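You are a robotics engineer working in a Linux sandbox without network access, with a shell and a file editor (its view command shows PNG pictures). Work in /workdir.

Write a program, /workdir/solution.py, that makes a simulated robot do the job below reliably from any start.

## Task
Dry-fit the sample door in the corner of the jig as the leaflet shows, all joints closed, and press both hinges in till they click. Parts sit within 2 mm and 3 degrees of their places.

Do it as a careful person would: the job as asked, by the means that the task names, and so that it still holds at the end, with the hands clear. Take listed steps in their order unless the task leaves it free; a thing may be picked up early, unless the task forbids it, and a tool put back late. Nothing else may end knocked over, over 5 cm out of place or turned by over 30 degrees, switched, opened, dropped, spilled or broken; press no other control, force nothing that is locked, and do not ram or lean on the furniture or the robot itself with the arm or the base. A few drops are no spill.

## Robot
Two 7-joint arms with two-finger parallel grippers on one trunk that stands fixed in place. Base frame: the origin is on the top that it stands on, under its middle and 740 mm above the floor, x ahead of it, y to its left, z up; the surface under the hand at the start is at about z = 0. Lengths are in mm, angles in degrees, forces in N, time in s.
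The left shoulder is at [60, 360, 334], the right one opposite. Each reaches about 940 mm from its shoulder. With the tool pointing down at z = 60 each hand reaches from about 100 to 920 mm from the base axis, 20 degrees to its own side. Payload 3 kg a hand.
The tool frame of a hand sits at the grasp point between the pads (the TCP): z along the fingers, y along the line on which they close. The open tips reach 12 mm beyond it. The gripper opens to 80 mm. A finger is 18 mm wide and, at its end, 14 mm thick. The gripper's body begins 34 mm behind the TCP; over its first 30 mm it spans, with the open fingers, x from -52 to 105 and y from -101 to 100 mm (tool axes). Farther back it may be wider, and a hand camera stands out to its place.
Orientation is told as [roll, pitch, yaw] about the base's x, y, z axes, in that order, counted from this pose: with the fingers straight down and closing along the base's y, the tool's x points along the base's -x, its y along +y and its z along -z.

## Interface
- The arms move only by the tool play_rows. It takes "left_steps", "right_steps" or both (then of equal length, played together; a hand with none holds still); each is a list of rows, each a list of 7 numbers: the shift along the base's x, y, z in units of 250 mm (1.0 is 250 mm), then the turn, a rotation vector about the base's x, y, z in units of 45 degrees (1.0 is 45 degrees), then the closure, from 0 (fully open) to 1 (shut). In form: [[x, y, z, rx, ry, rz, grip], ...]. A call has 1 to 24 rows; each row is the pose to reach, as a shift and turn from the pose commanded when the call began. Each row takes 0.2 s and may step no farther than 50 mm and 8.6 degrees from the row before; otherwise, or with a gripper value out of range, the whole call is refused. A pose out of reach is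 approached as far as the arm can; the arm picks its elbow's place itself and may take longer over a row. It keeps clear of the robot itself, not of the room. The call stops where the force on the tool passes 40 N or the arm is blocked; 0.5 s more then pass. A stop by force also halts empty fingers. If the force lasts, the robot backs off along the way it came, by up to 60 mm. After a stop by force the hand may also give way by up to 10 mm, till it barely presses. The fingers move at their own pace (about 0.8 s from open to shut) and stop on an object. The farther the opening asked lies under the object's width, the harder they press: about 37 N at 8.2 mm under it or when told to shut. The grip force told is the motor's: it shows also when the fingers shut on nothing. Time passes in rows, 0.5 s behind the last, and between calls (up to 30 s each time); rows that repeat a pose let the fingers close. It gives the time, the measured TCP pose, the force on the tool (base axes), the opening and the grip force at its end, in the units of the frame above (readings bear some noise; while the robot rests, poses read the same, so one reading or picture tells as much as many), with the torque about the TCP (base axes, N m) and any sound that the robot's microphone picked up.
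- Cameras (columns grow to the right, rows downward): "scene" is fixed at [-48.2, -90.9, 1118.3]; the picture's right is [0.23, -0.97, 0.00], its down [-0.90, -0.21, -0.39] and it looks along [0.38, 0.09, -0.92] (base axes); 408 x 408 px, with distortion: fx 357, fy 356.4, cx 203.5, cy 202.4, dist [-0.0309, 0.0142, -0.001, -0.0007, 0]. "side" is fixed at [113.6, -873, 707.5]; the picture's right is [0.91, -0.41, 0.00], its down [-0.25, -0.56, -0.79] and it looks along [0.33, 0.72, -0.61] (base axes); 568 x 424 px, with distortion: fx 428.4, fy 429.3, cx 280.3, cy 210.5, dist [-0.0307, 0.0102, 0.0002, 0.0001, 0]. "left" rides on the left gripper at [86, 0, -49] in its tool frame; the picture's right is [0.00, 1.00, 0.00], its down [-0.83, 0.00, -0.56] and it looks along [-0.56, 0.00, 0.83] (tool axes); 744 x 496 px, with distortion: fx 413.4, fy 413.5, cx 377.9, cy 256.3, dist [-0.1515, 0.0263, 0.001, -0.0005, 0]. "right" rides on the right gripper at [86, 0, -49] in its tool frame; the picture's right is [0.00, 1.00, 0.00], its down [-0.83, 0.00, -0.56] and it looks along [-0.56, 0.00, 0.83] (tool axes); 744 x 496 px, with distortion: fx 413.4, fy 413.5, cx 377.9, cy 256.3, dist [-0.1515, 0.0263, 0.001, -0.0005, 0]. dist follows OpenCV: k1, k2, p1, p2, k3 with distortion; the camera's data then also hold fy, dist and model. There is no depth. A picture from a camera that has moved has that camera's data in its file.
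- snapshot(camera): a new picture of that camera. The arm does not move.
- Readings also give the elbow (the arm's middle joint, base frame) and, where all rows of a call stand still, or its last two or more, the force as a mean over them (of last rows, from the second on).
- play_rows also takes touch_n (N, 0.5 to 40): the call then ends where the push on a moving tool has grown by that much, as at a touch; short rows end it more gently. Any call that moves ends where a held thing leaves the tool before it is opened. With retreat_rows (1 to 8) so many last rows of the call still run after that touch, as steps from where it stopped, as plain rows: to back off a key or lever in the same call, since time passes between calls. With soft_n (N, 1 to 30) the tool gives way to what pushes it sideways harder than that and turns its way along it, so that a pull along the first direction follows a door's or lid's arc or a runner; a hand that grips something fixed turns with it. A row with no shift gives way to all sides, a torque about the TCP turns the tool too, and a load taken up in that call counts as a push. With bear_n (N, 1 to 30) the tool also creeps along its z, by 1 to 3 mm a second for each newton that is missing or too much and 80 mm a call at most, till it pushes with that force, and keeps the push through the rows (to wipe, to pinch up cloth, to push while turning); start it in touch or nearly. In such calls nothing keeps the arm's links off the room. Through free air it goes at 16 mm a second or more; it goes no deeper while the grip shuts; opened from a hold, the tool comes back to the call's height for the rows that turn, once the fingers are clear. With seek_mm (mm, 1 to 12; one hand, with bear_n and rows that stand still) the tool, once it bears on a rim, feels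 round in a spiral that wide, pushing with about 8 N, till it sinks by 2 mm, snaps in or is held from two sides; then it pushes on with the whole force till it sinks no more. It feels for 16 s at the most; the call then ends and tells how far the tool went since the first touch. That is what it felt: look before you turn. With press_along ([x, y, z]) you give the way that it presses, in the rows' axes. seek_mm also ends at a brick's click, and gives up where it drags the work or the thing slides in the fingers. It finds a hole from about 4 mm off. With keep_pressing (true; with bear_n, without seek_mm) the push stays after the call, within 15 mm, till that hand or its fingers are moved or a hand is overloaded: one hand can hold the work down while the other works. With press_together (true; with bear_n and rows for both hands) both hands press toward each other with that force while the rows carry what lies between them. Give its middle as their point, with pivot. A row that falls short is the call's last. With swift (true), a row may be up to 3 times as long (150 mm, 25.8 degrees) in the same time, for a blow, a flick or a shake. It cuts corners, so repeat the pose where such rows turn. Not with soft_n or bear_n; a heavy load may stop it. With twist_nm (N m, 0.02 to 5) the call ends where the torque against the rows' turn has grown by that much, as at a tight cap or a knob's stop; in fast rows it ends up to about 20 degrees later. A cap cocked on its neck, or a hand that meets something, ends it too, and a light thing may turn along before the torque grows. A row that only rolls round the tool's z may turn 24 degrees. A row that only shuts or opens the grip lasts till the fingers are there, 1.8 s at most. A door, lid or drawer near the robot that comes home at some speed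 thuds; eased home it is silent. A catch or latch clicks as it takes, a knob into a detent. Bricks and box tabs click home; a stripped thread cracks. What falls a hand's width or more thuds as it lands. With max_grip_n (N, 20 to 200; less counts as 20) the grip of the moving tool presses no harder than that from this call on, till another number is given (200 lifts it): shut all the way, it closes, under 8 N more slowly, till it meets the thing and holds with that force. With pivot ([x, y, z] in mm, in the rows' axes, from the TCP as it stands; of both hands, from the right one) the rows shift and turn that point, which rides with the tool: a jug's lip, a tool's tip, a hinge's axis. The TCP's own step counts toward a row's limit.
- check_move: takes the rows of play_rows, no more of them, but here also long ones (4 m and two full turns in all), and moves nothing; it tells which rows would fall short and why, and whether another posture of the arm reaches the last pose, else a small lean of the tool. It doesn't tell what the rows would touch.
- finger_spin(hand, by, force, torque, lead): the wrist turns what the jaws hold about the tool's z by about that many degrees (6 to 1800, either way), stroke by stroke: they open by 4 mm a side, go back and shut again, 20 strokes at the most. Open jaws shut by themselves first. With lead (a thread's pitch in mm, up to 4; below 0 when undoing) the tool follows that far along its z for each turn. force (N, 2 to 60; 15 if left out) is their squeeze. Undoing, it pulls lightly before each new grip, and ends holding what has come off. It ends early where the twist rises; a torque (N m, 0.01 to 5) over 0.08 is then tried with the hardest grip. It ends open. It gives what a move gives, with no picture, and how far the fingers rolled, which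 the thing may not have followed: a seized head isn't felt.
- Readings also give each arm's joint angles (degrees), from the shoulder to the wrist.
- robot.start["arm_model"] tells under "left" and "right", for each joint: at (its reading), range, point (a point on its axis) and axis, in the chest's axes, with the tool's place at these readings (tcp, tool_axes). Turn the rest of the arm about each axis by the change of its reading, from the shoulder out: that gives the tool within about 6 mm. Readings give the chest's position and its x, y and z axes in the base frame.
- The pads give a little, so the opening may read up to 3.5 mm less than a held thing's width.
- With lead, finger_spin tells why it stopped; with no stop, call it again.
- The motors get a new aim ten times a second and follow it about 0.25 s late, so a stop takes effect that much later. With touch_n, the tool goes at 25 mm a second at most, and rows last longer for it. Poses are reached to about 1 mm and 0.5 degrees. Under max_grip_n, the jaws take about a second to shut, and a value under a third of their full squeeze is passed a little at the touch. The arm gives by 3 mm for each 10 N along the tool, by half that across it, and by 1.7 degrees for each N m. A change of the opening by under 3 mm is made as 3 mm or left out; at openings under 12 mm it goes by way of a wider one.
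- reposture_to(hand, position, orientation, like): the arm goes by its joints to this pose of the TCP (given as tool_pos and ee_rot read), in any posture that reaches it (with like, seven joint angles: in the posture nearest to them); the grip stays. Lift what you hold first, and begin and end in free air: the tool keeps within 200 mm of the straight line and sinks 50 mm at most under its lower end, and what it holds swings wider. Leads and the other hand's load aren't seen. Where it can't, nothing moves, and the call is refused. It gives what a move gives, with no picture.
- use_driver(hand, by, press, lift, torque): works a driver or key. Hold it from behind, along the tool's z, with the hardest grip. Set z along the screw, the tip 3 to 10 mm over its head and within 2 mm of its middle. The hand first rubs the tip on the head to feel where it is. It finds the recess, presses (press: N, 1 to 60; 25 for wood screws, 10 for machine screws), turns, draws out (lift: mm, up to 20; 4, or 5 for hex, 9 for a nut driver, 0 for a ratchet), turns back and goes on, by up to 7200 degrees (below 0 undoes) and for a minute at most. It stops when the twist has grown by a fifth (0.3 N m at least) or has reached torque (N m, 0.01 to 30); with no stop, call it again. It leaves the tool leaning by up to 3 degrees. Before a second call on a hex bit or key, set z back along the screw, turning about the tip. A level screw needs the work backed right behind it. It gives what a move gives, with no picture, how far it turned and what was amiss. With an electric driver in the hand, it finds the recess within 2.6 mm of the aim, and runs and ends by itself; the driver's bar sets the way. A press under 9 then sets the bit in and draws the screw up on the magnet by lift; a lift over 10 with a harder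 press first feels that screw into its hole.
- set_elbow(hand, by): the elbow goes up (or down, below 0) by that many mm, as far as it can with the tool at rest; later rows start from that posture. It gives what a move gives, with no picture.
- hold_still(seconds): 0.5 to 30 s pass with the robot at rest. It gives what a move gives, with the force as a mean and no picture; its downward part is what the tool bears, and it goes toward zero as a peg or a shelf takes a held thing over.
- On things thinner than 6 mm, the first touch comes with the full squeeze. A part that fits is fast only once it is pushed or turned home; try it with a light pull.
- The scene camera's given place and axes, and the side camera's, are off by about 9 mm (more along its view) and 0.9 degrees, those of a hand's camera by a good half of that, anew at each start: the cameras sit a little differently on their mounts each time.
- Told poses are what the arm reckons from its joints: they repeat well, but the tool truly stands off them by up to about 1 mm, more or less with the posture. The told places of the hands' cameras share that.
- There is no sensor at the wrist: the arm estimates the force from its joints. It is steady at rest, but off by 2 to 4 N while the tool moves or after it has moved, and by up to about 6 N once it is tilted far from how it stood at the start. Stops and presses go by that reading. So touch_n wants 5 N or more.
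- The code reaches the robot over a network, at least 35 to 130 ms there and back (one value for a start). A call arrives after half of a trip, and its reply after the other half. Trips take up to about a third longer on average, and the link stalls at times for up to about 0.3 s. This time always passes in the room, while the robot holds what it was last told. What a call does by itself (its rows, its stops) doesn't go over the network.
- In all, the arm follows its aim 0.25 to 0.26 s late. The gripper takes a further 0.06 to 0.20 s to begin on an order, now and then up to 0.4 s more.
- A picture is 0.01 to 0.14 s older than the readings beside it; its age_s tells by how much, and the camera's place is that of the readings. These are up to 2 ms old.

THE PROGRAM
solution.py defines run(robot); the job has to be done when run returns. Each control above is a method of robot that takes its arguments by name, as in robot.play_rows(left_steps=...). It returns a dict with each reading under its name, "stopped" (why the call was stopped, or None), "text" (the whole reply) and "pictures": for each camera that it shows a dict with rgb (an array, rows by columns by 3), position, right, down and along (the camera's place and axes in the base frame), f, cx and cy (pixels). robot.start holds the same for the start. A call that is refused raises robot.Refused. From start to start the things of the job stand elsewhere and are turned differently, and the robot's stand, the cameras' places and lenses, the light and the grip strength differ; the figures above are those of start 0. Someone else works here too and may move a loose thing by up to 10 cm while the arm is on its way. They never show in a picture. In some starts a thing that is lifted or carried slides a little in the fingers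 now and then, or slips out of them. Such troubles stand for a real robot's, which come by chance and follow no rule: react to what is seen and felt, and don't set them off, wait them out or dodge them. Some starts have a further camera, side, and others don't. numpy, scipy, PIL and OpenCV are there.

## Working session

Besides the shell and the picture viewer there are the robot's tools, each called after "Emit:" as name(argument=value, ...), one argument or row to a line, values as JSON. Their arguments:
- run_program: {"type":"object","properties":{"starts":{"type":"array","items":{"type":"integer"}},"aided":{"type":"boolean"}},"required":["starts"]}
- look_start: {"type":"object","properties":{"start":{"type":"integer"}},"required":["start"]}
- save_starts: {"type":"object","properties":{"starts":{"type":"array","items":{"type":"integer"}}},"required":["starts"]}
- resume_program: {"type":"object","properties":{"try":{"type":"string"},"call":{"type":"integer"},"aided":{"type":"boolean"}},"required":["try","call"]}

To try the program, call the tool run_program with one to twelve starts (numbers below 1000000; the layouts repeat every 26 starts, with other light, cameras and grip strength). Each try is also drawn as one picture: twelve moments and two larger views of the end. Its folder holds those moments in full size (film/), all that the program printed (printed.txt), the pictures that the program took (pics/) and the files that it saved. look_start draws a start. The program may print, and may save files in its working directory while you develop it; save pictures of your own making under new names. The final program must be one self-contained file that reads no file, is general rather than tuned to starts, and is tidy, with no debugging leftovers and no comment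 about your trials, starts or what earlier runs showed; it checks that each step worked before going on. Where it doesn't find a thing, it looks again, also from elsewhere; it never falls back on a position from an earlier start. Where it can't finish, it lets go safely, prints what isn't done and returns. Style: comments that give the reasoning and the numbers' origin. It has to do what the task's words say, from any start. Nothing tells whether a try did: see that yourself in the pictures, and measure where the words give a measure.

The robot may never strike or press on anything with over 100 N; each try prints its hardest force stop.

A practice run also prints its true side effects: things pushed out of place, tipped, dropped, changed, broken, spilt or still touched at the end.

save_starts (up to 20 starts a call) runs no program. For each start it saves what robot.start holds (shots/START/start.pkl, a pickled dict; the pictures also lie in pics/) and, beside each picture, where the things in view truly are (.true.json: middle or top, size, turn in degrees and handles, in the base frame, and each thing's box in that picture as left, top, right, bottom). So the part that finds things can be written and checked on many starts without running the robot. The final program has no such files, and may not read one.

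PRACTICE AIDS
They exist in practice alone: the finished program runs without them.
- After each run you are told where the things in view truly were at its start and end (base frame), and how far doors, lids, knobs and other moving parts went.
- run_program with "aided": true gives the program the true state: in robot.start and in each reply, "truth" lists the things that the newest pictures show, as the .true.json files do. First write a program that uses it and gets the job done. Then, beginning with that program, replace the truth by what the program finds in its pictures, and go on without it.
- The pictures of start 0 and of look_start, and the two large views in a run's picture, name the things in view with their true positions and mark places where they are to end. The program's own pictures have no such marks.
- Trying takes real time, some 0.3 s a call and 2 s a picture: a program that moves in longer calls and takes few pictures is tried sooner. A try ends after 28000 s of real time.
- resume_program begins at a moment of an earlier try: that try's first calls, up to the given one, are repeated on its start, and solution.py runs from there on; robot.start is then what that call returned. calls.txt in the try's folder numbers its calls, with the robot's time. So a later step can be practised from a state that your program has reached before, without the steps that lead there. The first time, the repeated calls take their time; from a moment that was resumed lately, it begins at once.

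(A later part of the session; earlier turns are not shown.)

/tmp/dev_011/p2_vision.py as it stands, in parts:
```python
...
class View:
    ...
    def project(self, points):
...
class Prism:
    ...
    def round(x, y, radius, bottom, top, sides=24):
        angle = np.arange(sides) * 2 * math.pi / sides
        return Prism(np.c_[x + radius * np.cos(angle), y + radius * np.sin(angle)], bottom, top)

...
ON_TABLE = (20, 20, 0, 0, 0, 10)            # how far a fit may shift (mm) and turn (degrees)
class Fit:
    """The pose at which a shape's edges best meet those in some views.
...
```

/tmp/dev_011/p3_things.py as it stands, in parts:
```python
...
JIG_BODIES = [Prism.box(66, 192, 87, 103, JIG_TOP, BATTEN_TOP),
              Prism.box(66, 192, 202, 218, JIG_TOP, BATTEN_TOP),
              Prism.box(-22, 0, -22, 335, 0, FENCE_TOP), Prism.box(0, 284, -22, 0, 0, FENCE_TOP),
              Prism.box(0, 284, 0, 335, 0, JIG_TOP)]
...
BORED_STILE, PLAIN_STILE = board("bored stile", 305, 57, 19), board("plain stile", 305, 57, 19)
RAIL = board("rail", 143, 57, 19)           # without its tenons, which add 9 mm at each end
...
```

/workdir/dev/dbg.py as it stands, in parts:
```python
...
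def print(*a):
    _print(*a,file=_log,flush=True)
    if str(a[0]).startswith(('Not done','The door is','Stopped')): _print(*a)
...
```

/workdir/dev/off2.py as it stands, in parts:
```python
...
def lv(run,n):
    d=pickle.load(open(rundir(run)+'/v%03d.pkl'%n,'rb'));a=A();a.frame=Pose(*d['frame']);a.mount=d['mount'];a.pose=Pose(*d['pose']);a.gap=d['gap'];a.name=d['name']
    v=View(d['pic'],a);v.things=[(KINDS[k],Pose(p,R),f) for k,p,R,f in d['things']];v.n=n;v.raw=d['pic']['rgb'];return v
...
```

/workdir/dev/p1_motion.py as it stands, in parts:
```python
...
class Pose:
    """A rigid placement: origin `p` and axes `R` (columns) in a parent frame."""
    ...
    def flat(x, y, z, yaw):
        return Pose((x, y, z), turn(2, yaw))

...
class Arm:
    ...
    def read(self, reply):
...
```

```bash
cd /workdir; cat runs/016_start55/log.txt | cut -c1-200 | sed -n 1,130p; cat dev/off2.py
```

```text
  fit calibrate [1, 2, 3, 4, 5, 6, 7] [-11.2   9.3   0. ] y-0.1 t0.0 moved [-0.1 -0.1  0. ] s0.94 w0.87 k0.13 [1.58, 5.05, -1.17, -0.51, -0.22, 0.18]
  fit calibrate [8, 9, 10, 11, 12, 13, 14] [-10.6   8.9   0. ] y0.1 t0.0 moved [-0.1  0.1  0. ] s0.92 w0.81 k0.14 [0.97, -0.62, 10.54, 0.32, 0.11, -0.23]
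  fit find_leaflet [15] [-46.7 109.9   0. ] y90.0 t63.0 moved [1.3 1.9 0. ] s0.59 w0.19 k1.23 
 found bored stile [144.8 -90.5  19. ] y-1.1 t0.0
 found plain stile [ 134.4 -187.3   19. ] y177.2 t0.0
 found rail [   3.4 -280.    19. ] y177.8 t0.0
 found rail [ 215.  -284.9   19. ] y3.6 t0.0
 found slat [169.1 502.3  18. ] y74.3 t0.0
 found slat [236.9 484.7  18. ] y73.2 t0.0
 found slat [102.4 523.9  18. ] y73.1 t0.0
 found slat [303.6 463.2  18. ] y74.4 t0.0
 found hinge [-215.1  403.4   17.5] y75.7 t107.5
 found hinge [-32.9 494.   17.5] y135.5 t107.5
  fit measure [21] [145.4 -89.4  19. ] y-2.1 t0.0 moved [-0.2  1.7  0. ] s0.52 w0.30 k0.61 
  fit measure [21] [145.5 -88.2  20. ] y-1.2 t4.1 moved [0.1 1.2 1. ] s0.95 w0.43 k1.06 
  side not seen 1
 groove bored stile [145.6 -91.1  19. ] y179.0 t0.0 False
t136 bored stile offset [117.11, -243.64, -12.0] yaw 89.02  t0.0
 > lay
  fit measure [25] [ 32.2 167.5  31. ] y90.0 t0.0 moved [-1.  -0.6  0. ] s0.91 w0.00 k0.46 
  fit measure [25] [ 34.2 173.6  31.9] y92.3 t2.5 moved [2.  6.  0.9] s0.62 w0.29 k0.81 
  side not seen -1
  TROUBLE no arm reaches there
  side not seen 1
 groove bored stile [ 33.2 168.1  31. ] y90.0 t0.0 False
t173 bored stile offset [4.67, 15.58, 0.0] yaw -0.02  t0.0
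 > slide [0. 0.] False
 groove bored stile [ 28.6 152.7  31. ] y89.9 t0.0 True
t195 bored stile offset [0.11, 0.25, 0.0] yaw -0.05  t0.0
t197 REVIEW (-0.4 0.0 0.1)
 groove rail [   3.9 -280.9   19. ] y177.9 t0.0 True
t203 first rail offset [-124.56, -309.38, -12.0] yaw -2.06  t0.0
 > lay
t240 first rail offset [23.53, 12.85, 0.0] yaw -0.28  t0.0
 > slide [0. 0.] False
  fit measure [33] [128.5  28.6  31. ] y-179.9 t0.0 moved [-0.   0.1  0. ] s0.78 w0.47 k0.32 
  fit measure [33] [127.9  29.2  33.7] y179.8 t0.8 moved [-0.6  0.7  2.7] s0.85 w0.00 k1.28 
 > search
  fit measure [35] [ 211.1 -263.1   37.6] y-2.7 t0.0 moved [-2.2  4.5  0. ] s0.32 w0.00 k1.46 
  fit measure [35] [ 221.  -265.    48.4] y1.7 t24.7 moved [ 9.9 -1.9 10.8] s0.45 w0.00 k1.05 
  fit measure [34, 35] [ 213.6 -267.6   37.6] y3.8 t0.0 moved [0.3 0.  0. ] s0.51 w0.32 k0.48 
  fit measure [34, 35] [ 213.6 -266.7   38.6] y4.5 t1.0 moved [-0.   0.9  1. ] s0.49 w0.04 k1.01 
  fit measure [37] [128.6  31.4  31. ] y-0.0 t0.0 moved [0.2 2.  0. ] s0.64 w0.00 k0.24 
  fit measure [37] [124.2  37.4  38.9] y-0.0 t0.0 moved [-4.4  6.   7.9] s0.82 w0.00 k0.98 
  side not seen 1
  side not seen -1
 groove rail [128.4  29.3  31. ] y-0.1 t0.0 False
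t295 first rail offset [-0.08, 0.83, 0.0] yaw 179.86  t0.0
 > lay
  fit measure [41] [150.2  41.7  31. ] y-179.6 t0.0 moved [-0.8  0.9  0. ] s0.88 w0.00 k0.33 
 groove rail [151.   40.8  31. ] y0.2 t0.0 True
t333 first rail offset [22.47, 12.31, 0.0] yaw -179.81  t0.0
 > lay
  fit measure [42] [150.8  40.7  31. ] y0.5 t0.0 moved [-0.1 -0.1  0. ] s0.67 w0.00 k0.21 
  fit measure [43] [151.6  41.1  31. ] y179.9 t0.0 moved [0.3 0.7 0. ] s0.74 w0.28 k0.26 
t364 first rail offset [23.46, 13.2, 1.01] yaw -0.36  t2.8
 > slide [ 0.1 -0.6] False
  fit measure [44] [127.5  28.5  31. ] y-180.0 t0.0 moved [-1.  0.  0.] s0.60 w0.06 k0.30 
  fit measure [44] [126.5  29.5  34.5] y-180.0 t0.1 moved [-1.1  1.   3.5] s0.85 w0.00 k1.09 
 > search
  fit measure [47] [127.5  31.5  31. ] y-0.1 t0.0 moved [-0.   1.9  0. ] s0.64 w0.00 k0.25 
  fit measure [47] [123.2  37.5  38.8] y-0.0 t0.1 moved [-4.3  5.9  7.8] s0.82 w0.07 k1.00 
  side not seen 1
  side not seen -1
 groove rail [127.5  29.6  31. ] y-0.0 t0.0 False
t403 first rail offset [-0.96, 1.07, 0.0] yaw 179.99  t0.0
 > lay
  fit measure [50] [151.6  41.   31. ] y179.8 t0.0 moved [0.3 0.5 0. ] s0.81 w0.47 k0.29 
 groove rail [151.6  41.   31. ] y-0.2 t0.0 True
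t452 first rail offset [23.09, 12.54, 0.0] yaw 179.85  t0.0
 > lay
  fit measure [53] [151.5  40.9  31. ] y0.0 t0.0 moved [-0.1 -0.2  0. ] s0.82 w0.07 k0.25 
  fit measure [54] [152.   41.4  31. ] y179.7 t0.0 moved [0.5 0.6 0. ] s0.82 w0.50 k0.28 
t488 first rail offset [23.52, 12.88, 0.0] yaw -0.32  t0.0
 > slide [ 0.7 -1.3] False
  fit measure [55] [128.4  28.5  31. ] y180.0 t0.0 moved [-0.2  0.   0. ] s0.71 w0.31 k0.34 
  fit measure [55] [127.3  29.3  33.9] y-179.9 t0.3 moved [-1.1  0.8  2.9] s0.85 w0.00 k1.41 
 > search
  side not seen -1
  fit measure [59] [128.2  31.6  31. ] y-0.0 t0.0 moved [-0.1  2.1  0. ] s0.64 w0.00 k0.24 
  fit measure [59] [123.9  37.4  38.7] y-0.0 t0.1 moved [-4.3  5.9  7.7] s0.81 w0.07 k0.89 
  side not seen 1
 groove rail [128.4  29.5  31. ] y0.1 t0.0 False
t528 first rail offset [-0.13, 1.0, 0.0] yaw -179.92  t0.0
 > lay
  move r t556 aim [151.5  40.5  55.3] d [0. 0. 0.] F [-0.1  0.3  0.3] gap 0.0 J [56, 40, 8, 104, -9, 36, -111] stopped in row 3 (right hand): the held thing left the tool; the commanded  
   TEXT stopped in row 3 (right hand): the held thing left the tool; the commanded pose is now the measured one | right joints allow a turn about the tool's z of: [260.0, -120.0] / stopped in row 3 (r
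  TROUBLE the right hand was stopped near [152.  40.  55.]: stopped in row 3 (right hand): the held thing left the tool; the commanded pose is now the measured one
  fit measure [61] [151.   43.1  51.3] y-179.6 t0.0 moved [-0.5  2.6  0. ] s0.13 w0.00 k0.50 
  fit measure [61] [152.4  42.8  50.1] y179.5 t2.4 moved [ 1.4 -0.3 -1.2] s0.24 w0.00 k0.87 
 > search
 groove rail [152.   50.2  31. ] y-0.5 t0.0 True
t587 first rail offset [23.54, 21.68, 0.0] yaw 179.50  t0.0
 > lay
  fit measure [66] [152.1  49.8  31. ] y-0.5 t0.0 moved [ 0.1 -0.4  0. ] s0.81 w0.00 k0.22 
  move r t618 aim [151.5  40.5  40.1] d [-0.7 -0.5  0. ] F [ 0.5 -0.3  0.5] gap 56.0 J [65, 42, -1, 103, 2, 35, 62] stopped in row 5 (right hand): the force on the tool changed by as much as  
t624 first rail offset [22.99, 12.75, 0.0] yaw 0.24  t0.0
 > slide [ 0.8 -1.3] False
  fit measure [68] [129.3  28.5  31. ] y180.0 t0.0 moved [0.3 0.  0. ] s0.63 w0.11 k0.30 
t640 first rail offset [0.94, 0.84, 2.42] yaw 0.30  t1.3
 > slide [ 0.2 -1.3] False
  TROUBLE the first rail could not be fitted
  fit review [69] [ 25.9 157.1  31. ] y89.7 t0.0 moved [-2.6  4.6  0. ] s0.07 w0.00 k1.43 
 > search
  fit measure [71] [ 1.8 98.2 37.6] y98.8 t0.0 moved [ 0.1 -0.8  0. ] s0.66 w0.00 k0.39 
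t671 REVIEW 
  fit measure [72] [ 1.5 97.5 37.6] y98.8 t0.0 moved [-0.3 -0.7  0. ] s0.59 w0.00 k0.40 
  fit measure [73] [ 3.3 99.8 40.5] y100.3 t1.2 moved [ 1.6 -0.   0. ] s0.45 w0.36 k0.50 
  fit measure [73] [  3.8 104.7  42. ] y101.9 t2.5 moved [0.5 4.9 1.4] s0.66 w0.42 k2.00 
  side not seen -1
  TROUBLE no arm reaches there
  side not seen 1
 groove bored stile [ 1.7 99.8 40.5] y99.1 t1.2 False
t675 bored stile offset [-26.83, -52.69, 9.54] yaw 9.05  t1.2
 > lay
  move l t692 aim [ 33.  121.5  49.9] d [-0.2  0.   0. ] F [ 0.7 -0.3  0.5] gap 56.6 J [17, 21, 10, 142, -12, 17, -53] stopped in row 4 (left hand): the force on the tool changed by as much as w 
  TROUBLE something is in the way where a part is to be set down
  move l t693 aim [ 33.  121.5  49.9] d [-0.2 -0.2  0. ] F [-1.  -0.1  2.5] gap 56.6 J [17, 21, 10, 143, -12, 17, -53] stopped in row 3 (left hand): the force on the tool changed by as much as w 
  fit measure [75] [ 29.6 165.3  45.9] y90.2 t0.1 moved [-3.  -1.1  0. ] s0.42 w0.00 k0.94 
  fit measure [75] [ 29.6 165.3  44.4] y90.3 t4.4 moved [ 0.1  0.  -1.5] s0.82 w0.07 k1.00 
 > search
  TROUBLE a bored stile is nowhere to be seen
  fit measure [82] [ 29.5 164.3  45.9] y90.3 t0.1 moved [-3.1 -2.   0. ] s0.72 w0.07 k1.05 
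  fit measure [82] [ 29.4 164.8  44.8] y90.3 t0.3 moved [-0.1  0.5 -1.1] s0.72 w0.07 k1.13 
 > search
  fit measure [84] [ 28.4 167.3  31. ] y90.4 t0.0 moved [3.5 1.7 0. ] s0.55 w0.00 k1.00 
  fit measure [84] [ 29.9 163.9  35.9] y90.3 t1.5 moved [ 1.5 -3.4  4.9] s0.70 w0.07 k1.04 
  fit measure [83, 84] [ 25.7 165.6  31. ] y90.3 t0.0 moved [ 0.8 -0.   0. ] s0.32 w0.00 k0.96 
  fit measure [83, 84] [ 25.3 166.2  25.6] y90.3 t8.7 moved [-0.4  0.6 -5.4] s0.82 w0.00 k0.92 
  fit measure [86] [ 24.  164.8  31. ] y90.3 t0.0 moved [ 3.1 -0.3  0. ] s0.57 w0.00 k1.62 
exec(open('/workdir/dev/off.py').read())
KINDS={k.name:k for k in (BORED_STILE,PLAIN_STILE,RAIL,SLAT,HINGE)}
class A: pass
def rundir(run):
    a,_,b=str(run).partition('_');return glob.glob(f'/workdir/runs/{int(a):03d}_'+(f'start{b}' if b else '*'))[0]
def lv(run,n):
    d=pickle.load(open(rundir(run)+'/v%03d.pkl'%n,'rb'));a=A();a.frame=Pose(*d['frame']);a.mount=d['mount'];a.pose=Pose(*d['pose']);a.gap=d['gap'];a.name=d['name']
    v=View(d['pic'],a);v.things=[(KINDS[k],Pose(p,R),f) for k,p,R,f in d['things']];v.n=n;v.raw=d['pic']['rgb'];return v
def lab(im,t): return cv2.putText(im,str(t),(5,22),0,.7,(0,0,255),2)
def sheet(run,ns,cols=3,f=.7,over=True):
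    vs=[lv(run,n) for n in ns];tile([lab(draw(v,[(k.shape,p) for k,p,_ in v.things] if over else [],f),v.n) for v in vs],cols)
if __name__=='__main__' and len(sys.argv)>2:
    ns=[int(x) for x in sys.argv[2].split(',')];sheet(sys.argv[1],ns,1 if len(ns)==1 else 2 if len(ns)<=4 else 3,float(sys.argv[3]) if len(sys.argv)>3 else (1 if len(ns)<=4 else .7),len(sys.argv)<5)
```

```bash
cd /workdir; python3 dev/off2.py 16_55 21,33,44,37 1 x
```

```text
(no output)
```

View /tmp/l.png

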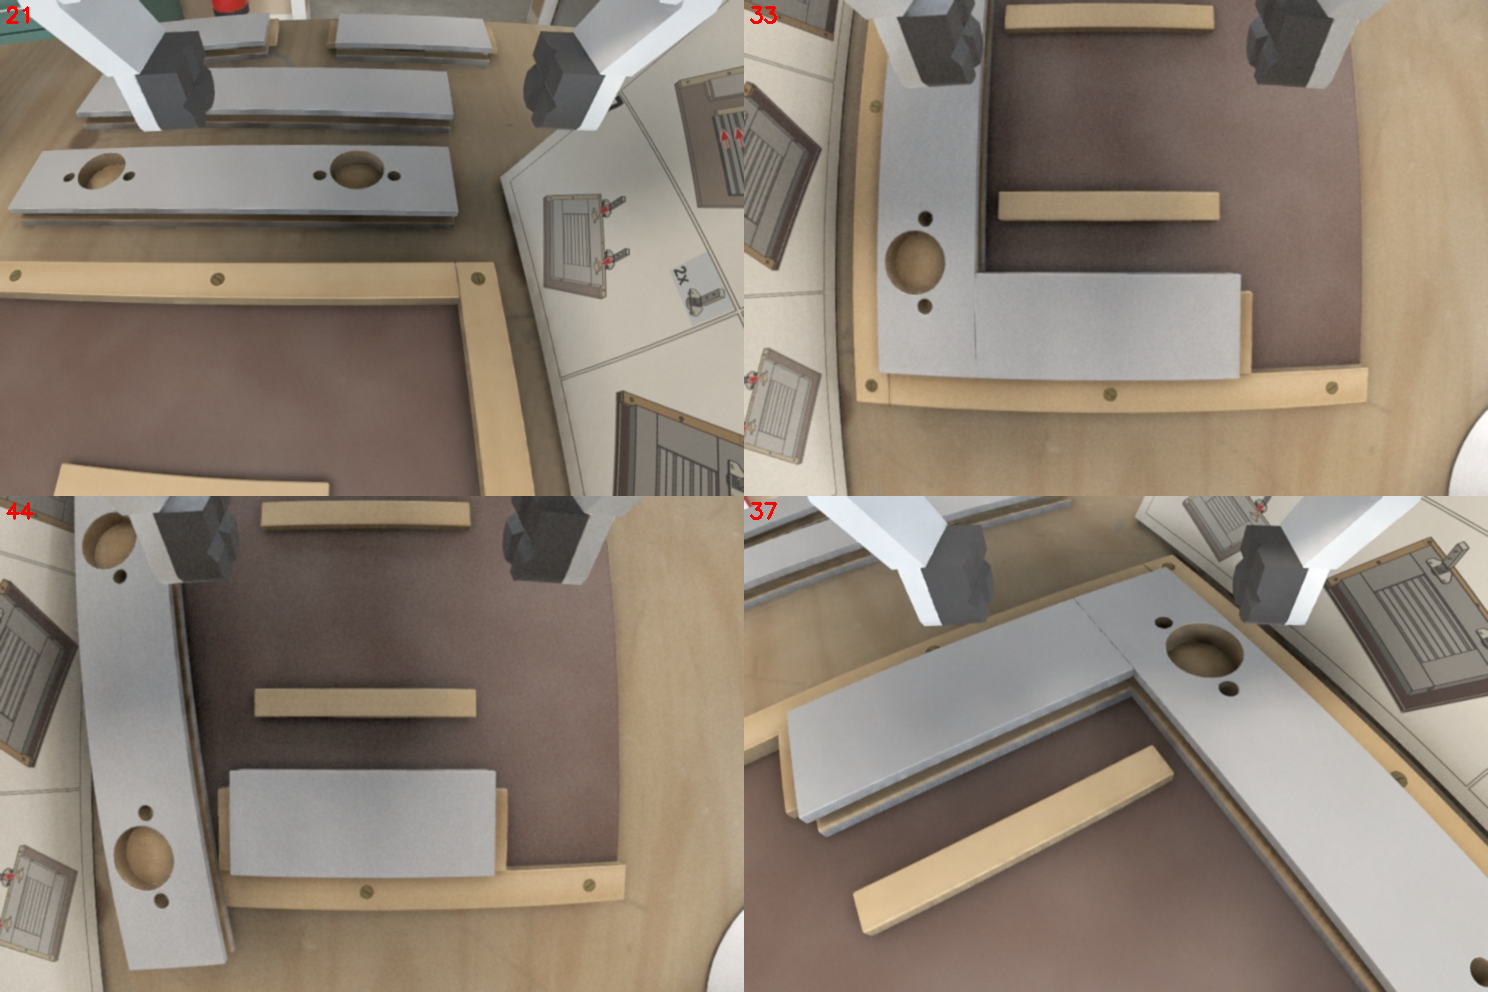

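```bash
cd /workdir; cat dev/off.py; cat > /tmp/a.py <<'E'
import sys
exec(open('/workdir/dev/off2.py').read().split("if __name__")[0])
def hitsimg(v,shape,fit,f=2.0,crop=True):
    im=cv2.resize(np.ascontiguousarray(v.raw[...,::-1]),None,fx=f,fy=f,interpolation=cv2.INTER_CUBIC)
    px=v.project(fit.pose(shape.points))
    for p,s,h in zip(px,fit.shown,fit.hits):
        if s: cv2.circle(im,tuple(((p+.5)*f-.5).round().astype(int)),1,(0,255,0) if h else (0,0,255),-1)
    if crop:
        lo=np.maximum(0,(px.min(0)-25)*f).astype(int);hi=((px.max(0)+25)*f).astype(int);im=im[lo[1]:hi[1],lo[0]:hi[0]]
    return im
def cov(v,but): return [(Pose.flat(0,0,0,0),b) for b in JIG_BODIES[2:4]]+[(p,k.body) for k,p,f in v.things if f and p is not but]
E
cat > /tmp/b.py <<'E'
exec(open('/tmp/a.py').read())
ims=[]
for n,kind,pose in ((33,RAIL,Pose.flat(128.5,28.6,31,180)),(21,BORED_STILE,Pose.flat(145.6,-91.1,19,-1)),(25,BORED_STILE,Pose.flat(33.2,168.1,31,90))):
    v=lv('16_55',n);f=Fit(kind.shape,pose,[v],ON_TABLE,cov(v,None));print(f.share,f.worst,f.pose.p)
    im=hitsimg(v,kind.shape,f,2);ims.append(im)
W=max(i.shape[1] for i in ims);cv2.imwrite('/tmp/l.png',np.vstack([np.pad(i,((0,4),(0,W-i.shape[1]),(0,0))) for i in ims]))
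E
python3 /tmp/b.py
```

```text
import sys,pickle,glob,json,os,time
exec(''.join(open(n).read() for n in sorted(glob.glob('/workdir/dev/p[0-9]_*.py'))))
np.set_printoptions(suppress=True,precision=2,linewidth=160)
class FakeArm:
    def __init__(s,pic,mount,gap=80):
        s.frame=Pose.flat(0,0,0,0);s.mount=mount
        u,_,vt=np.linalg.svd(np.c_[pic['right'],pic['down'],pic['along']])
        cam=Pose(pic['position'],u@vt);seat=Pose(CAMERA_AT,np.c_[(0,1,0),(-.827,0,-.562),(-.562,0,.827)])
        s.pose=cam*seat.inverse();s.gap=gap
def load(f,mounts,n=None,gap=80):
    pic,o=pickle.load(open(f,'rb'));b=os.path.basename(f)
    n=n or o.get('arm') or ('left' if b.startswith(('parts','stile','rail','g')) or (b[0]=='l' and b[1].isdigit()) else 'right')
    return View(pic,FakeArm(pic,mounts[n],gap))
def draw(v,items,f=2,crop=None,covers=()):
    im=cv2.resize(np.clip(255*(v.rgb/255)**.8,0,255).astype(np.uint8),None,fx=f,fy=f,interpolation=cv2.INTER_CUBIC);allp=[]
    for shape,pose in items:
        k=shape.samples(pose,v,covers);px=v.project(pose(shape.points[k]));allp+=list(px)
        for x,y in px: cv2.circle(im,(int((x+.5)*f),int((y+.5)*f)),1,(0,255,0),-1)
    if crop:
        c=(np.mean(allp,0)*f).astype(int) if allp else (0,0);im=np.pad(im,((crop,crop),(crop,crop),(0,0)))[c[1]:c[1]+2*crop,c[0]:c[0]+2*crop]
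    return np.ascontiguousarray(im[::-1,::-1,::-1])
def tile(ims,cols,out='/tmp/l.png'):
    ims=list(ims)+[ims[0]*0]*(-len(ims)%cols);cv2.imwrite(out,np.vstack([np.hstack(ims[i:i+cols]) for i in range(0,len(ims),cols)]))
0.7790697674418605 0.4722222222222222 [128.35  28.29  31.  ]
0.515527950310559 0.2982456140350877 [145.41 -89.44  19.  ]
0.3691275167785235 0.17777777777777778 [ 34.02 168.09  31.  ]
```

View /tmp/l.png

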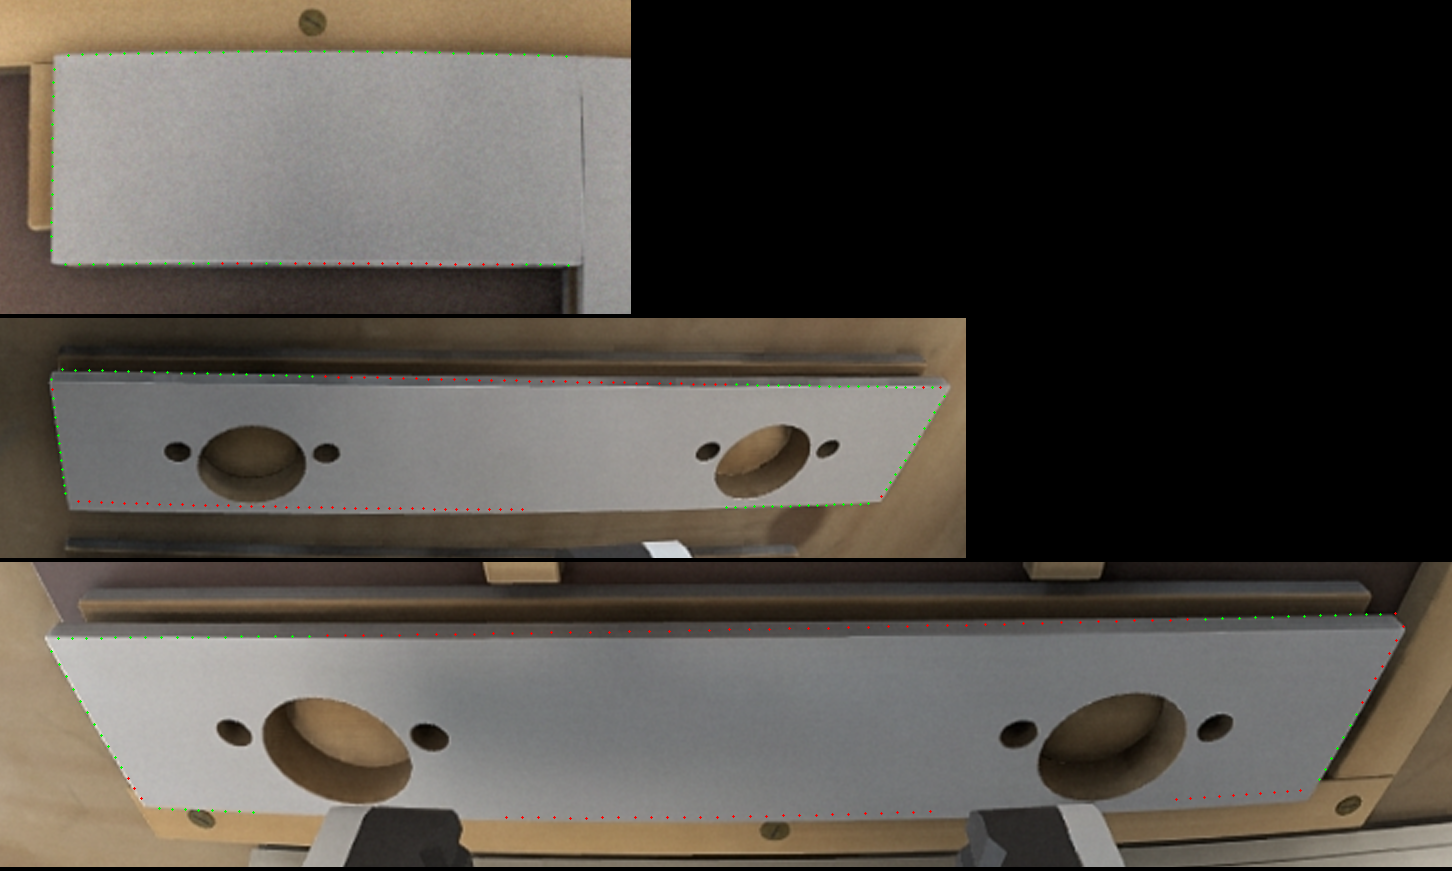

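```bash
cd /workdir; grep -v "^  fit measure" runs/016_start56/log.txt | cut -c1-210 | sed -n 14,110p
```

```text
 groove bored stile [168.  -89.6  19. ] y-176.4 t0.0 True
t144 bored stile offset [139.52, -242.13, -12.0] yaw 93.63  t0.0
 > lay
  move l t156 aim [167.6 -90.   31.3] d [-0.   0.1  0. ] F [-0.1  0.6  2.2] gap 65.0 J [-15, 22, 29, 151, 129, -14, -114] stopped in row 3 (left hand): the force on the tool changed by as much as w 
  TROUBLE the fingers met something on their way down
 > search
 groove bored stile [197.9 -83.2  19. ] y-176.2 t0.0 True
t177 bored stile offset [169.36, -235.75, -12.0] yaw 93.77  t0.0
 > lay
  move l t193 aim [182.9 -84.5 100.5] d [0. 0. 0.] F [-2.2  0.6 -0.4] gap 3.2 J [-50, 15, 64, 153, 146, -24, -132] stopped in row 7 (left hand): the held thing left the tool; the commanded p 
   TEXT stopped in row 7 (left hand): the held thing left the tool; the commanded pose is now the measured one | left joints allow a turn about the tool's z of: [100.0, -270.0] / stopped in row 7 (left hand): t
  TROUBLE the left hand was stopped near [183. -84. 101.]: stopped in row 7 (left hand): the held thing left the tool; the commanded pose is now the measured one
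 > search
  side not seen 1
 groove bored stile [189.2 -81.6  19. ] y-173.6 t0.0 False
t230 bored stile offset [160.68, -234.08, -12.0] yaw 96.43  t0.0
 > lay
 groove bored stile [ 33.1 166.8  31. ] y90.0 t0.0 True
t268 bored stile offset [4.62, 14.32, 0.0] yaw 0.01  t0.0
 > slide [0. 0.] False
t287 bored stile offset [0.12, 0.12, 0.0] yaw -0.07  t0.0
t294 REVIEW (-0.1 0.0 0.1)
  side not seen 1
 groove rail [   7.4 -288.1   19. ] y-177.2 t0.0 False
t309 first rail offset [-121.13, -316.64, -12.0] yaw 2.79  t0.0
 > lay
  HEARD thud t325 [-2.   0.6 -0.1]
  TROUBLE the left arm was stopped: stopped (left hand): the held thing left the tool; the commanded pose is now the measured one
  HEARD thud t326 [-2.3  0.  -0.6]
 > search
 groove rail [ 353.4 -265.9   20. ] y20.5 t0.4 False
t364 first rail offset [224.95, -294.41, -11.02] yaw -159.48  t0.4
 > lay
  move l t390 aim [166.5  40.5  38.6] d [-0.   0.1  0. ] F [-2.8 -0.5  1.1] gap 56.2 J [55, 20, -12, 150, 138, -5, -93] stopped in row 5 (left hand): the force on the tool changed by as much as w 
 groove rail [150.1  41.1  31. ] y0.4 t0.0 True
t404 first rail offset [21.63, 12.59, 0.0] yaw -179.61  t0.0
 > lay
t441 first rail offset [22.97, 11.58, 0.0] yaw 0.13  t0.0
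 > slide [0. 0.] False
t460 first rail offset [-0.14, 0.1, 0.0] yaw -0.03  t0.0
t465 REVIEW (-0.4 0.1 -0.0) (-0.3 0.2 -0.1)
t467 slat 1 offset [33.21, 311.95, -6.6] yaw 16.10  t0.0
 > lay
  move r t488 aim [ 95.2 172.4  32.6] d [ 0.1 -0.5  0. ] F [0.2 0.7 1.8] gap 38.9 J [44, 33, 7, 122, -9, 25, -31] stopped in row 3 (right hand): the force on the tool changed by as much as  
t496 slat 1 offset [27.31, -1.07, 0.0] yaw -0.18  t0.0
 > push 0 [0. 0.]
t518 slat 1 offset [0.36, -0.88, 0.0] yaw -0.06  t0.0
t519 REVIEW (-0.0 0.1 0.0) (0.1 0.0 0.0) (0.3 -0.9 0.0)
t524 slat 2 offset [60.93, 330.23, -6.6] yaw 17.31  t0.0
 > lay
t559 slat 2 offset [23.45, -0.98, 0.0] yaw 0.13  t0.0
 > push 0 [0. 0.]
t572 slat 2 offset [0.18, -0.61, 0.0] yaw -0.07  t0.0
t574 REVIEW (-0.6 0.1 0.0) (-0.5 -0.0 -0.0) (0.0 -0.8 0.1) (-0.2 -0.6 -0.1)
t583 slat 3 offset [86.98, 352.35, -6.6] yaw 16.09  t0.0
 > lay
t616 slat 3 offset [23.14, -0.63, 0.0] yaw 0.07  t0.0
 > push 0 [0. 0.]
t641 slat 3 offset [-0.12, -0.81, 0.0] yaw 0.19  t0.0
t643 REVIEW (-0.0 0.1 -0.0) (0.1 -0.2 0.0) (0.0 -1.0 0.0) (0.0 -0.9 0.3) (-0.1 -0.8 0.1)
t648 slat 4 offset [114.75, 370.61, -6.6] yaw 17.33  t0.0
 > lay
 > search
t692 slat 4 offset [19.68, 0.95, -1.88] yaw -0.10  t3.0
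 > push 0 [0. 0.]
t711 slat 4 offset [-0.34, 0.62, 0.0] yaw 0.25  t0.0
t712 REVIEW (-0.3 0.4 -0.1) (-0.3 0.4 -0.2) (0.0 -0.4 0.3) (0.0 -0.4 0.5) (0.0 -0.4 0.2) (-0.4 0.8 0.3)
 > search
  TROUBLE a rail is nowhere to be seen
 > search
  TROUBLE a rail is nowhere to be seen
 > search
  TROUBLE a rail is nowhere to be seen
 > search
  TROUBLE a rail is nowhere to be seen
 > search
  TROUBLE a rail is nowhere to be seen
 > search
  TROUBLE a rail is nowhere to be seen
 > search
  TROUBLE a rail is nowhere to be seen
 > search
  TROUBLE a rail is nowhere to be seen
 > search
  TROUBLE a rail is nowhere to be seen
 > search
  TROUBLE a rail is nowhere to be seen
 > search
  TROUBLE a rail is nowhere to be seen
 > search
  TROUBLE a rail is nowhere to be seen
  TROUBLE the second rail could not be fitted
t1510 REVIEW (-0.3 -0.3 0.0) (-0.1 -0.7 -0.0) (0.0 -1.4 0.4) (0.0 -1.2 0.1) (0.0 -1.2 0.3) (-0.4 0.1 0.1)
 > search
  TROUBLE a rail is nowhere to be seen
 > search
  TROUBLE a rail is nowhere to be seen
```

```bash
cd /workdir; ls runs/016_start56 | grep -v "^v" ; ls runs/016_start56/film; awk '{ if ($0 ~ /t=|s/) print }' runs/016_start56/calls.txt | grep -n "" | sed -n 1,3p; grep -n -E " 3(0|1|2)[0-9]\.[0-9]" runs/016_start56/calls.txt | cut -c1-330 | head -30; sed -n 4,13p runs/016_start56/log.txt
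```

```text
calls.txt
film
film.png
log.txt
pics
printed.txt
solution.py
00_0s.png
01_42s.png
02_110s.png
03_180s.png
04_348s.png
05_530s.png
06_727s.png
07_898s.png
08_1229s.png
09_1512s.png
10_1961s.png
11_2143s.png
1:1 1.4 s play_rows
2:2 2.6 s play_rows
3:3 5.2 s reposture_to
204:204 300.4 s reposture_to
205:205 300.5 s snapshot
206:206 302.2 s reposture_to
207:207 303.9 s reposture_to
208:208 305.6 s reposture_to
209:209 307.3 s reposture_to
210:210 308.9 s reposture_to
211:211 309.1 s snapshot
212:212 311.2 s reposture_to
213:213 313.0 s reposture_to
214:214 314.2 s play_rows
215:215 314.3 s snapshot
216:216 315.8 s play_rows
217:217 317.4 s play_rows
218:218 319.1 s play_rows
219:219 320.9 s play_rows
220:220 323.6 s reposture_to
221:221 325.3 s reposture_to
222:222 326.1 s play_rows
223:223 327.7 s reposture_to
224:224 329.3 s reposture_to
 found bored stile [168.2 -89.9  19. ] y3.5 t0.0
 found plain stile [  95.7 -179.3   19. ] y178.4 t0.0
 found rail [ 353.6 -265.8   19. ] y20.6 t0.0
 found rail [   7.5 -288.7   19. ] y2.8 t0.0
 found slat [303.  522.9  18. ] y107.3 t0.0
 found slat [169.1 482.6  18. ] y107.4 t0.0
 found slat [235.4 504.7  18. ] y106.1 t0.0
 found slat [101.5 464.3  18. ] y106.1 t0.0
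 found hinge [-105.   440.9   17.5] y116.2 t107.5
 found hinge [-8.7 -7.7 17.5] y83.1 t107.5
```

```bash
cd /workdir; cp solution.py /tmp/sol_keep.py; cat > solution.py <<'E'
def run(robot):
    for k,v in robot.start.items():
        if k.startswith('left'): print(k,v)
E
cat dev/mkres.py; cat dev/drylib.py | head -80; cat dev/dry.py
```

```text
import sys,pickle,glob,numpy as np
a,_,b=sys.argv[1].partition('_');n=int(sys.argv[2])
d0=glob.glob(f'/workdir/runs/{int(a):03d}_'+(f'start{b}' if b else '*'))[0]
arms={}
for f in sorted(glob.glob(d0+'/v*.pkl')):
    if int(f[-7:-4])>n: break
    d=pickle.load(open(f,'rb'));arms[d['name']]=(d['frame'][0].tolist(),d['frame'][1].tolist(),d['mount'].tolist())
am=pickle.load(open(glob.glob('/workdir/shots/0/start.pkl')[0],'rb'))['arm_model']
am={k:{'range':np.array(am[k]['range']).tolist()} for k in ('left','right')}
print('STATE=',dict(arms=arms,busy=d['name'],am=am,things=[(k,p.tolist(),R.tolist(),f) for k,p,R,f in d['things']]))
print('''
def restore(robot):
    robot.start=dict(robot.start);robot.start.setdefault('arm_model',STATE['am'])
    if 'left_ee_rot' not in robot.start: robot.start.update(robot.hold_still(seconds=0.5))
    j=Joiner(robot);K={k.name:k for k in NEEDED}
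    for a in list(j.arms):
        if a.name in STATE['arms']:
            p,R,m=STATE['arms'][a.name];a.shift_frame(Pose(p,R));a.mount[:]=m
            if a.name==STATE['busy']: j.busy=a
            if a.reply[a.name+'_gripper_force']>10: a.closure=1.0
    for k,p,R,f in STATE['things']:
        t=Thing(K[k],Pose(p,R));t.groove_known|=f;(j.fitted if f else j.loose).append(t)
    j.mark_room(j.arms[0].frame,Pose.flat(-44,157,0,90),240);j.mark_hinges()
    return j
''')
exec(open('/workdir/dev/off2.py').read());exec(open('/workdir/dev/truth.py').read())
S=int(sys.argv[1]);V=len(sys.argv)>2
st=pickle.load(open(f'/workdir/shots/{S}/start.pkl','rb'))
T0=things(S);leaf=[t for t in T0 if t['name']=='leaflet'][0]
(sc,jig),=Plan([View(st['pictures']['scene'])],(-50,-1000),(900,1000),4.).search(JIG,Pose.flat(0,0,0,0),180+np.arange(-30,31,3),1)
if sc<.25: jig=Pose.flat(leaf['centre'][0]-142,leaf['centre'][1]+159,0,180)
jig=Pose.flat(round(jig.p[0]/50)*50,round((leaf['centre'][1]+157-10)/50)*50+10,0,180)
class R:
    class Refused(Exception): pass
    def __init__(s): s.start=st;s.o={k:v for k,v in st.items() if k!='pictures'};s.o.update(stopped=None,text='');s.t=0;s.width=0
    def put(s,a,pose,q):
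        r,p,y=Rotation.from_matrix(pose.R@TOOL_DOWN).as_euler('xyz',degrees=True)
        s.o=dict(s.o);s.o.update({a.name+'_tool_pos':pose.p,a.name+'_ee_rot':[r,p,y],a.name+'_joint angles':q,'text':''});return s.o
    def reposture_to(s,hand,position,orientation,like):
        a=s.arms[hand];s.t+=1.7;return s.put(a,a.tool_at(np.array(like)),like)
    def play_rows(s,**k):
        n=[x for x in k if x.endswith('_steps')][0];a=s.arms[n[:-6]];rows=k[n];s.t+=.7+.2*len(rows)
        r=np.array(rows[-1]);base=a.frame*a.aim;goal=Pose(base.p+r[:3]*250,Rotation.from_rotvec(r[3:6]*45,degrees=True).as_matrix()@base.R)
        q=a.postures(a.frame.inverse()*goal);q=q[((q>a.low)&(q<a.high)).all(1)]
        if not len(q): print('   !! no posture for row',a.name,goal.p,sys._getframe(3).f_code.co_name);q=a.joints[None]
        q=q[np.abs(q-a.joints).max(1).argmin()]
        if np.abs(q-a.joints).max()>60: print('   !! jump',a.name,goal.p,[sys._getframe(k).f_code.co_name for k in (3,4,5)],a.joints.round(),q.round())
        o=s.put(a,goal,q);o[a.name+'_finger_gap']=max(80*(1-r[6]),s.width)
        if sys._getframe(3).f_code.co_name=='press_in': a.clicked=True
        return o
class FF:
    share=worst=1;slack=.3;hits=shown=np.ones(30)
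    def __init__(s,shape,pose,*a,**k): s.pose=pose
class VV:
    def __init__(s,a): s.arm=a;s.told=a.pose
    def warmth(s,p): return np.zeros(len(p))
Fit=FF;Shop.snap=lambda self,a:VV(a);Shop.find_jig=lambda self:jig;Shop.jig_in=lambda *a:Pose.flat(0,0,0,0)
def fl(self):
    self.look(corners((-50,-110,0),(-170,420,240))[[0,2,5,7]],[vec(x,155,380) for x in (130,60,200)])
    c=Pose.flat(*leaf['centre'][:2],0,leaf['yaw']);self.mark_room(jig,jig.inverse()*c*Pose.flat(0,-96.5,0,0),213)
Shop.find_leaflet=fl
def sv(self,height=380):
    n=0
    for x,y in SURVEY:
        try: self.look_down(patch(vec(x,y,0),120,220),height);n+=1
        except Trouble: print('   !! no survey view',x,y)
    K={'bored stile':BORED_STILE,'plain stile':PLAIN_STILE,'door rail':RAIL,'beaded slat':SLAT,'cup hinge':HINGE};self.loose=[]
    for t in T0:
        k=K.get(t['name'])
        if k is HINGE:
            rest=HINGE.rests[0 if t['tilt']>100 else 1 if t['tilt']<20 else 2];p=Pose.flat(0,0,0,t['yaw'])*rest;p=p.shifted((t['centre']-p((0,.8,30)))*(1,1,0))
        elif k: p=Pose.flat(*t['centre'][:2],t['foot_top_z'][1],t['yaw'])
        if k: self.loose.append(Thing(k,jig.inverse()*p))
    self.mark_hinges()
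Shop.survey=sv
Shop.shows_groove=lambda self,t,side:side==-1
co=Joiner.close_on
def co2(self,arm,thing,tool,width,opening): self.robot.width=width-.5;co(self,arm,thing,tool,width,opening)
Joiner.close_on=co2
lg=Joiner.let_go
def lg2(self,*a): lg(self,*a);self.robot.width=0
Joiner.let_go=lg2
ch=Shop.choose;log=[]
def ch2(self,options,arms=None):
    who=sys._getframe(1).f_code.co_name
    if who=='take': who=sys._getframe(2).f_code.co_name
    try: arm,o=ch(self,options,arms)
    except Trouble: log.append(who+':NONE');raise
    c=o[0]+sum(arm.cost(p) for p in o[1])
    if who not in('look','calibrate') or c>9: log.append('%s:%s%.0f'%(who[:3],arm.name[0],c))
    return arm,o
Shop.choose=ch2
_T=Trouble.__init__
def _tr(self,*a):
    _T(self,*a)
    if 'no arm' not in a[0]: log.append('<%s>'%a[0])
Trouble.__init__=_tr
exec(open('/workdir/dev/drylib.py').read())
ATTEMPTS=7
r=R();j=Joiner(r);r.arms={a.name:a for a in j.arms};t=time.time()
try: j.build();j.stand_back();e='OK'
except Trouble as x: e='FAIL %s'%x
print(S,jig.p[:2],e,'t%.0f cpu%.0f'%(r.t,time.time()-t),' '.join(log))
```

Emit:
resume_program(
  try="016_start56",
  call=221,
)

```text
start 56: the program ran to its end; ended at 325 s after 0 calls; force stops 0; side effects: sd rail on the floor; picture: runs/017_start56/film.png
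truly, at the start (base frame, mm): bored stile middle [332.0, 349.0, 10.0], turned 4.0 degrees; door rail middle [146.0, 525.0, 10.0], turned 21.0 degrees; door rail middle [492.0, 548.0, 10.0], turned 3.0 degrees; plain stile middle [404.0, 439.0, 10.0], turned -2.0 degrees; beaded slat middle [198.0, -263.0, 15.0], turned -73.0 degrees; beaded slat middle [266.0, -245.0, 15.0], turned -74.0 degrees; beaded slat middle [332.0, -223.0, 15.0], turned -73.0 degrees; beaded slat middle [400.0, -205.0, 15.0], turned -74.0 degrees; cup hinge middle [507.0, -369.0, 9.0], turned -75.0 degrees; cup hinge middle [579.0, -194.0, 9.0], turned -65.0 degrees; palm sander switch middle [898.0, -318.0, 223.0], turned to -0.0 degrees (shut 0.0, open 50.0); leaflet middle [647.0, 95.0, 133.0], turned -90.0 degrees; palm sander middle [957.0, -247.0, 221.0], turned -130.0 degrees; sander pad middle [930.0, -280.0, 166.0], turned to -0.0 degrees (shut 0.0, open 360.0); line laser switch middle [915.0, 140.0, 273.0], turned to -0.0 degrees (shut 0.0, open 50.0); line laser middle [920.0, 135.0, 211.0], turned -90.0 degrees
truly, at the end (base frame, mm): bored stile middle [472.0, 107.0, 22.0], turned -90.0 degrees; door rail middle [146.0, 525.0, 10.0], turned 21.0 degrees; door rail middle [556.0, 982.0, -623.0], turned -48.0 degrees; plain stile middle [404.0, 439.0, 10.0], turned -2.0 degrees; beaded slat middle [198.0, -263.0, 15.0], turned -73.0 degrees; beaded slat middle [266.0, -245.0, 15.0], turned -74.0 degrees; beaded slat middle [332.0, -223.0, 15.0], turned -73.0 degrees; beaded slat middle [400.0, -205.0, 15.0], turned -74.0 degrees; cup hinge middle [507.0, -369.0, 9.0], turned -75.0 degrees; cup hinge middle [579.0, -194.0, 9.0], turned -65.0 degrees; leg mount middle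 [387.0, -552.0, 28.0], turned 0.0 degrees; leg mount middle [273.0, -552.0, 28.0], turned 0.0 degrees; leg mount middle [387.0, -472.0, 28.0], turned 0.0 degrees; leg mount middle [273.0, -472.0, 28.0], turned 0.0 degrees; drilled board middle [330.0, -512.0, 10.0], turned -90.0 degrees; toe kick clip middle [495.0, -553.0, 14.0], turned -82.0 degrees
truly, parts that move: palm sander switch turns from 0 (shut) to 50 (open) degrees: -0 at the start, -0 to -0 on the way, -0 at the end; sander pad turns from 0 (shut) to 360 (open) degrees: -0 at the start, -0 to -0 on the way, -0 at the end; line laser switch turns from 0 (shut) to 50 (open) degrees: -0 at the start, -0 to -0 on the way, -0 at the end; laser measure read button slides from 0 (shut) to 3 (open) mm: -0 at the start, -0 to -0 on the way, -0 at the end; moisture meter power button slides from 0 (shut) to 3 (open) mm: -0 at the start, -0 to -0 on the way, -0 at the end
left_tool_pos [550.6, 560.2, 142.2]
left_ee_rot [15.8, -11.2, 11.4]
left_ft_force [2.0, -0.6, -0.1]
left_moment [-0.05, 0.04, -0.05]
left_finger_gap 0.0
left_gripper_force 9.4
left_joint angles [-75.1, 21.1, 52.4, 134.8, -63.7, 32.5, 41.7]
left_elbow [164.1, 498.0, 611.0]
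```

```bash
cd /workdir; cp /tmp/sol_keep.py solution.py; python3 - <<'E'
import cv2,numpy as np
ims=[cv2.imread(f'shots/{s}/pics/'+[f for f in __import__('os').listdir(f'shots/{s}/pics') if 'scene' in f and f.endswith('png')][0]) for s in (3,4,8,10,11,23)]
ims=[cv2.resize(i,None,fx=1.3,fy=1.3) for i in ims]
cv2.imwrite('/tmp/l.png',np.vstack([np.hstack(ims[:3]),np.hstack(ims[3:])]))
E
```

```text
(no output)
```

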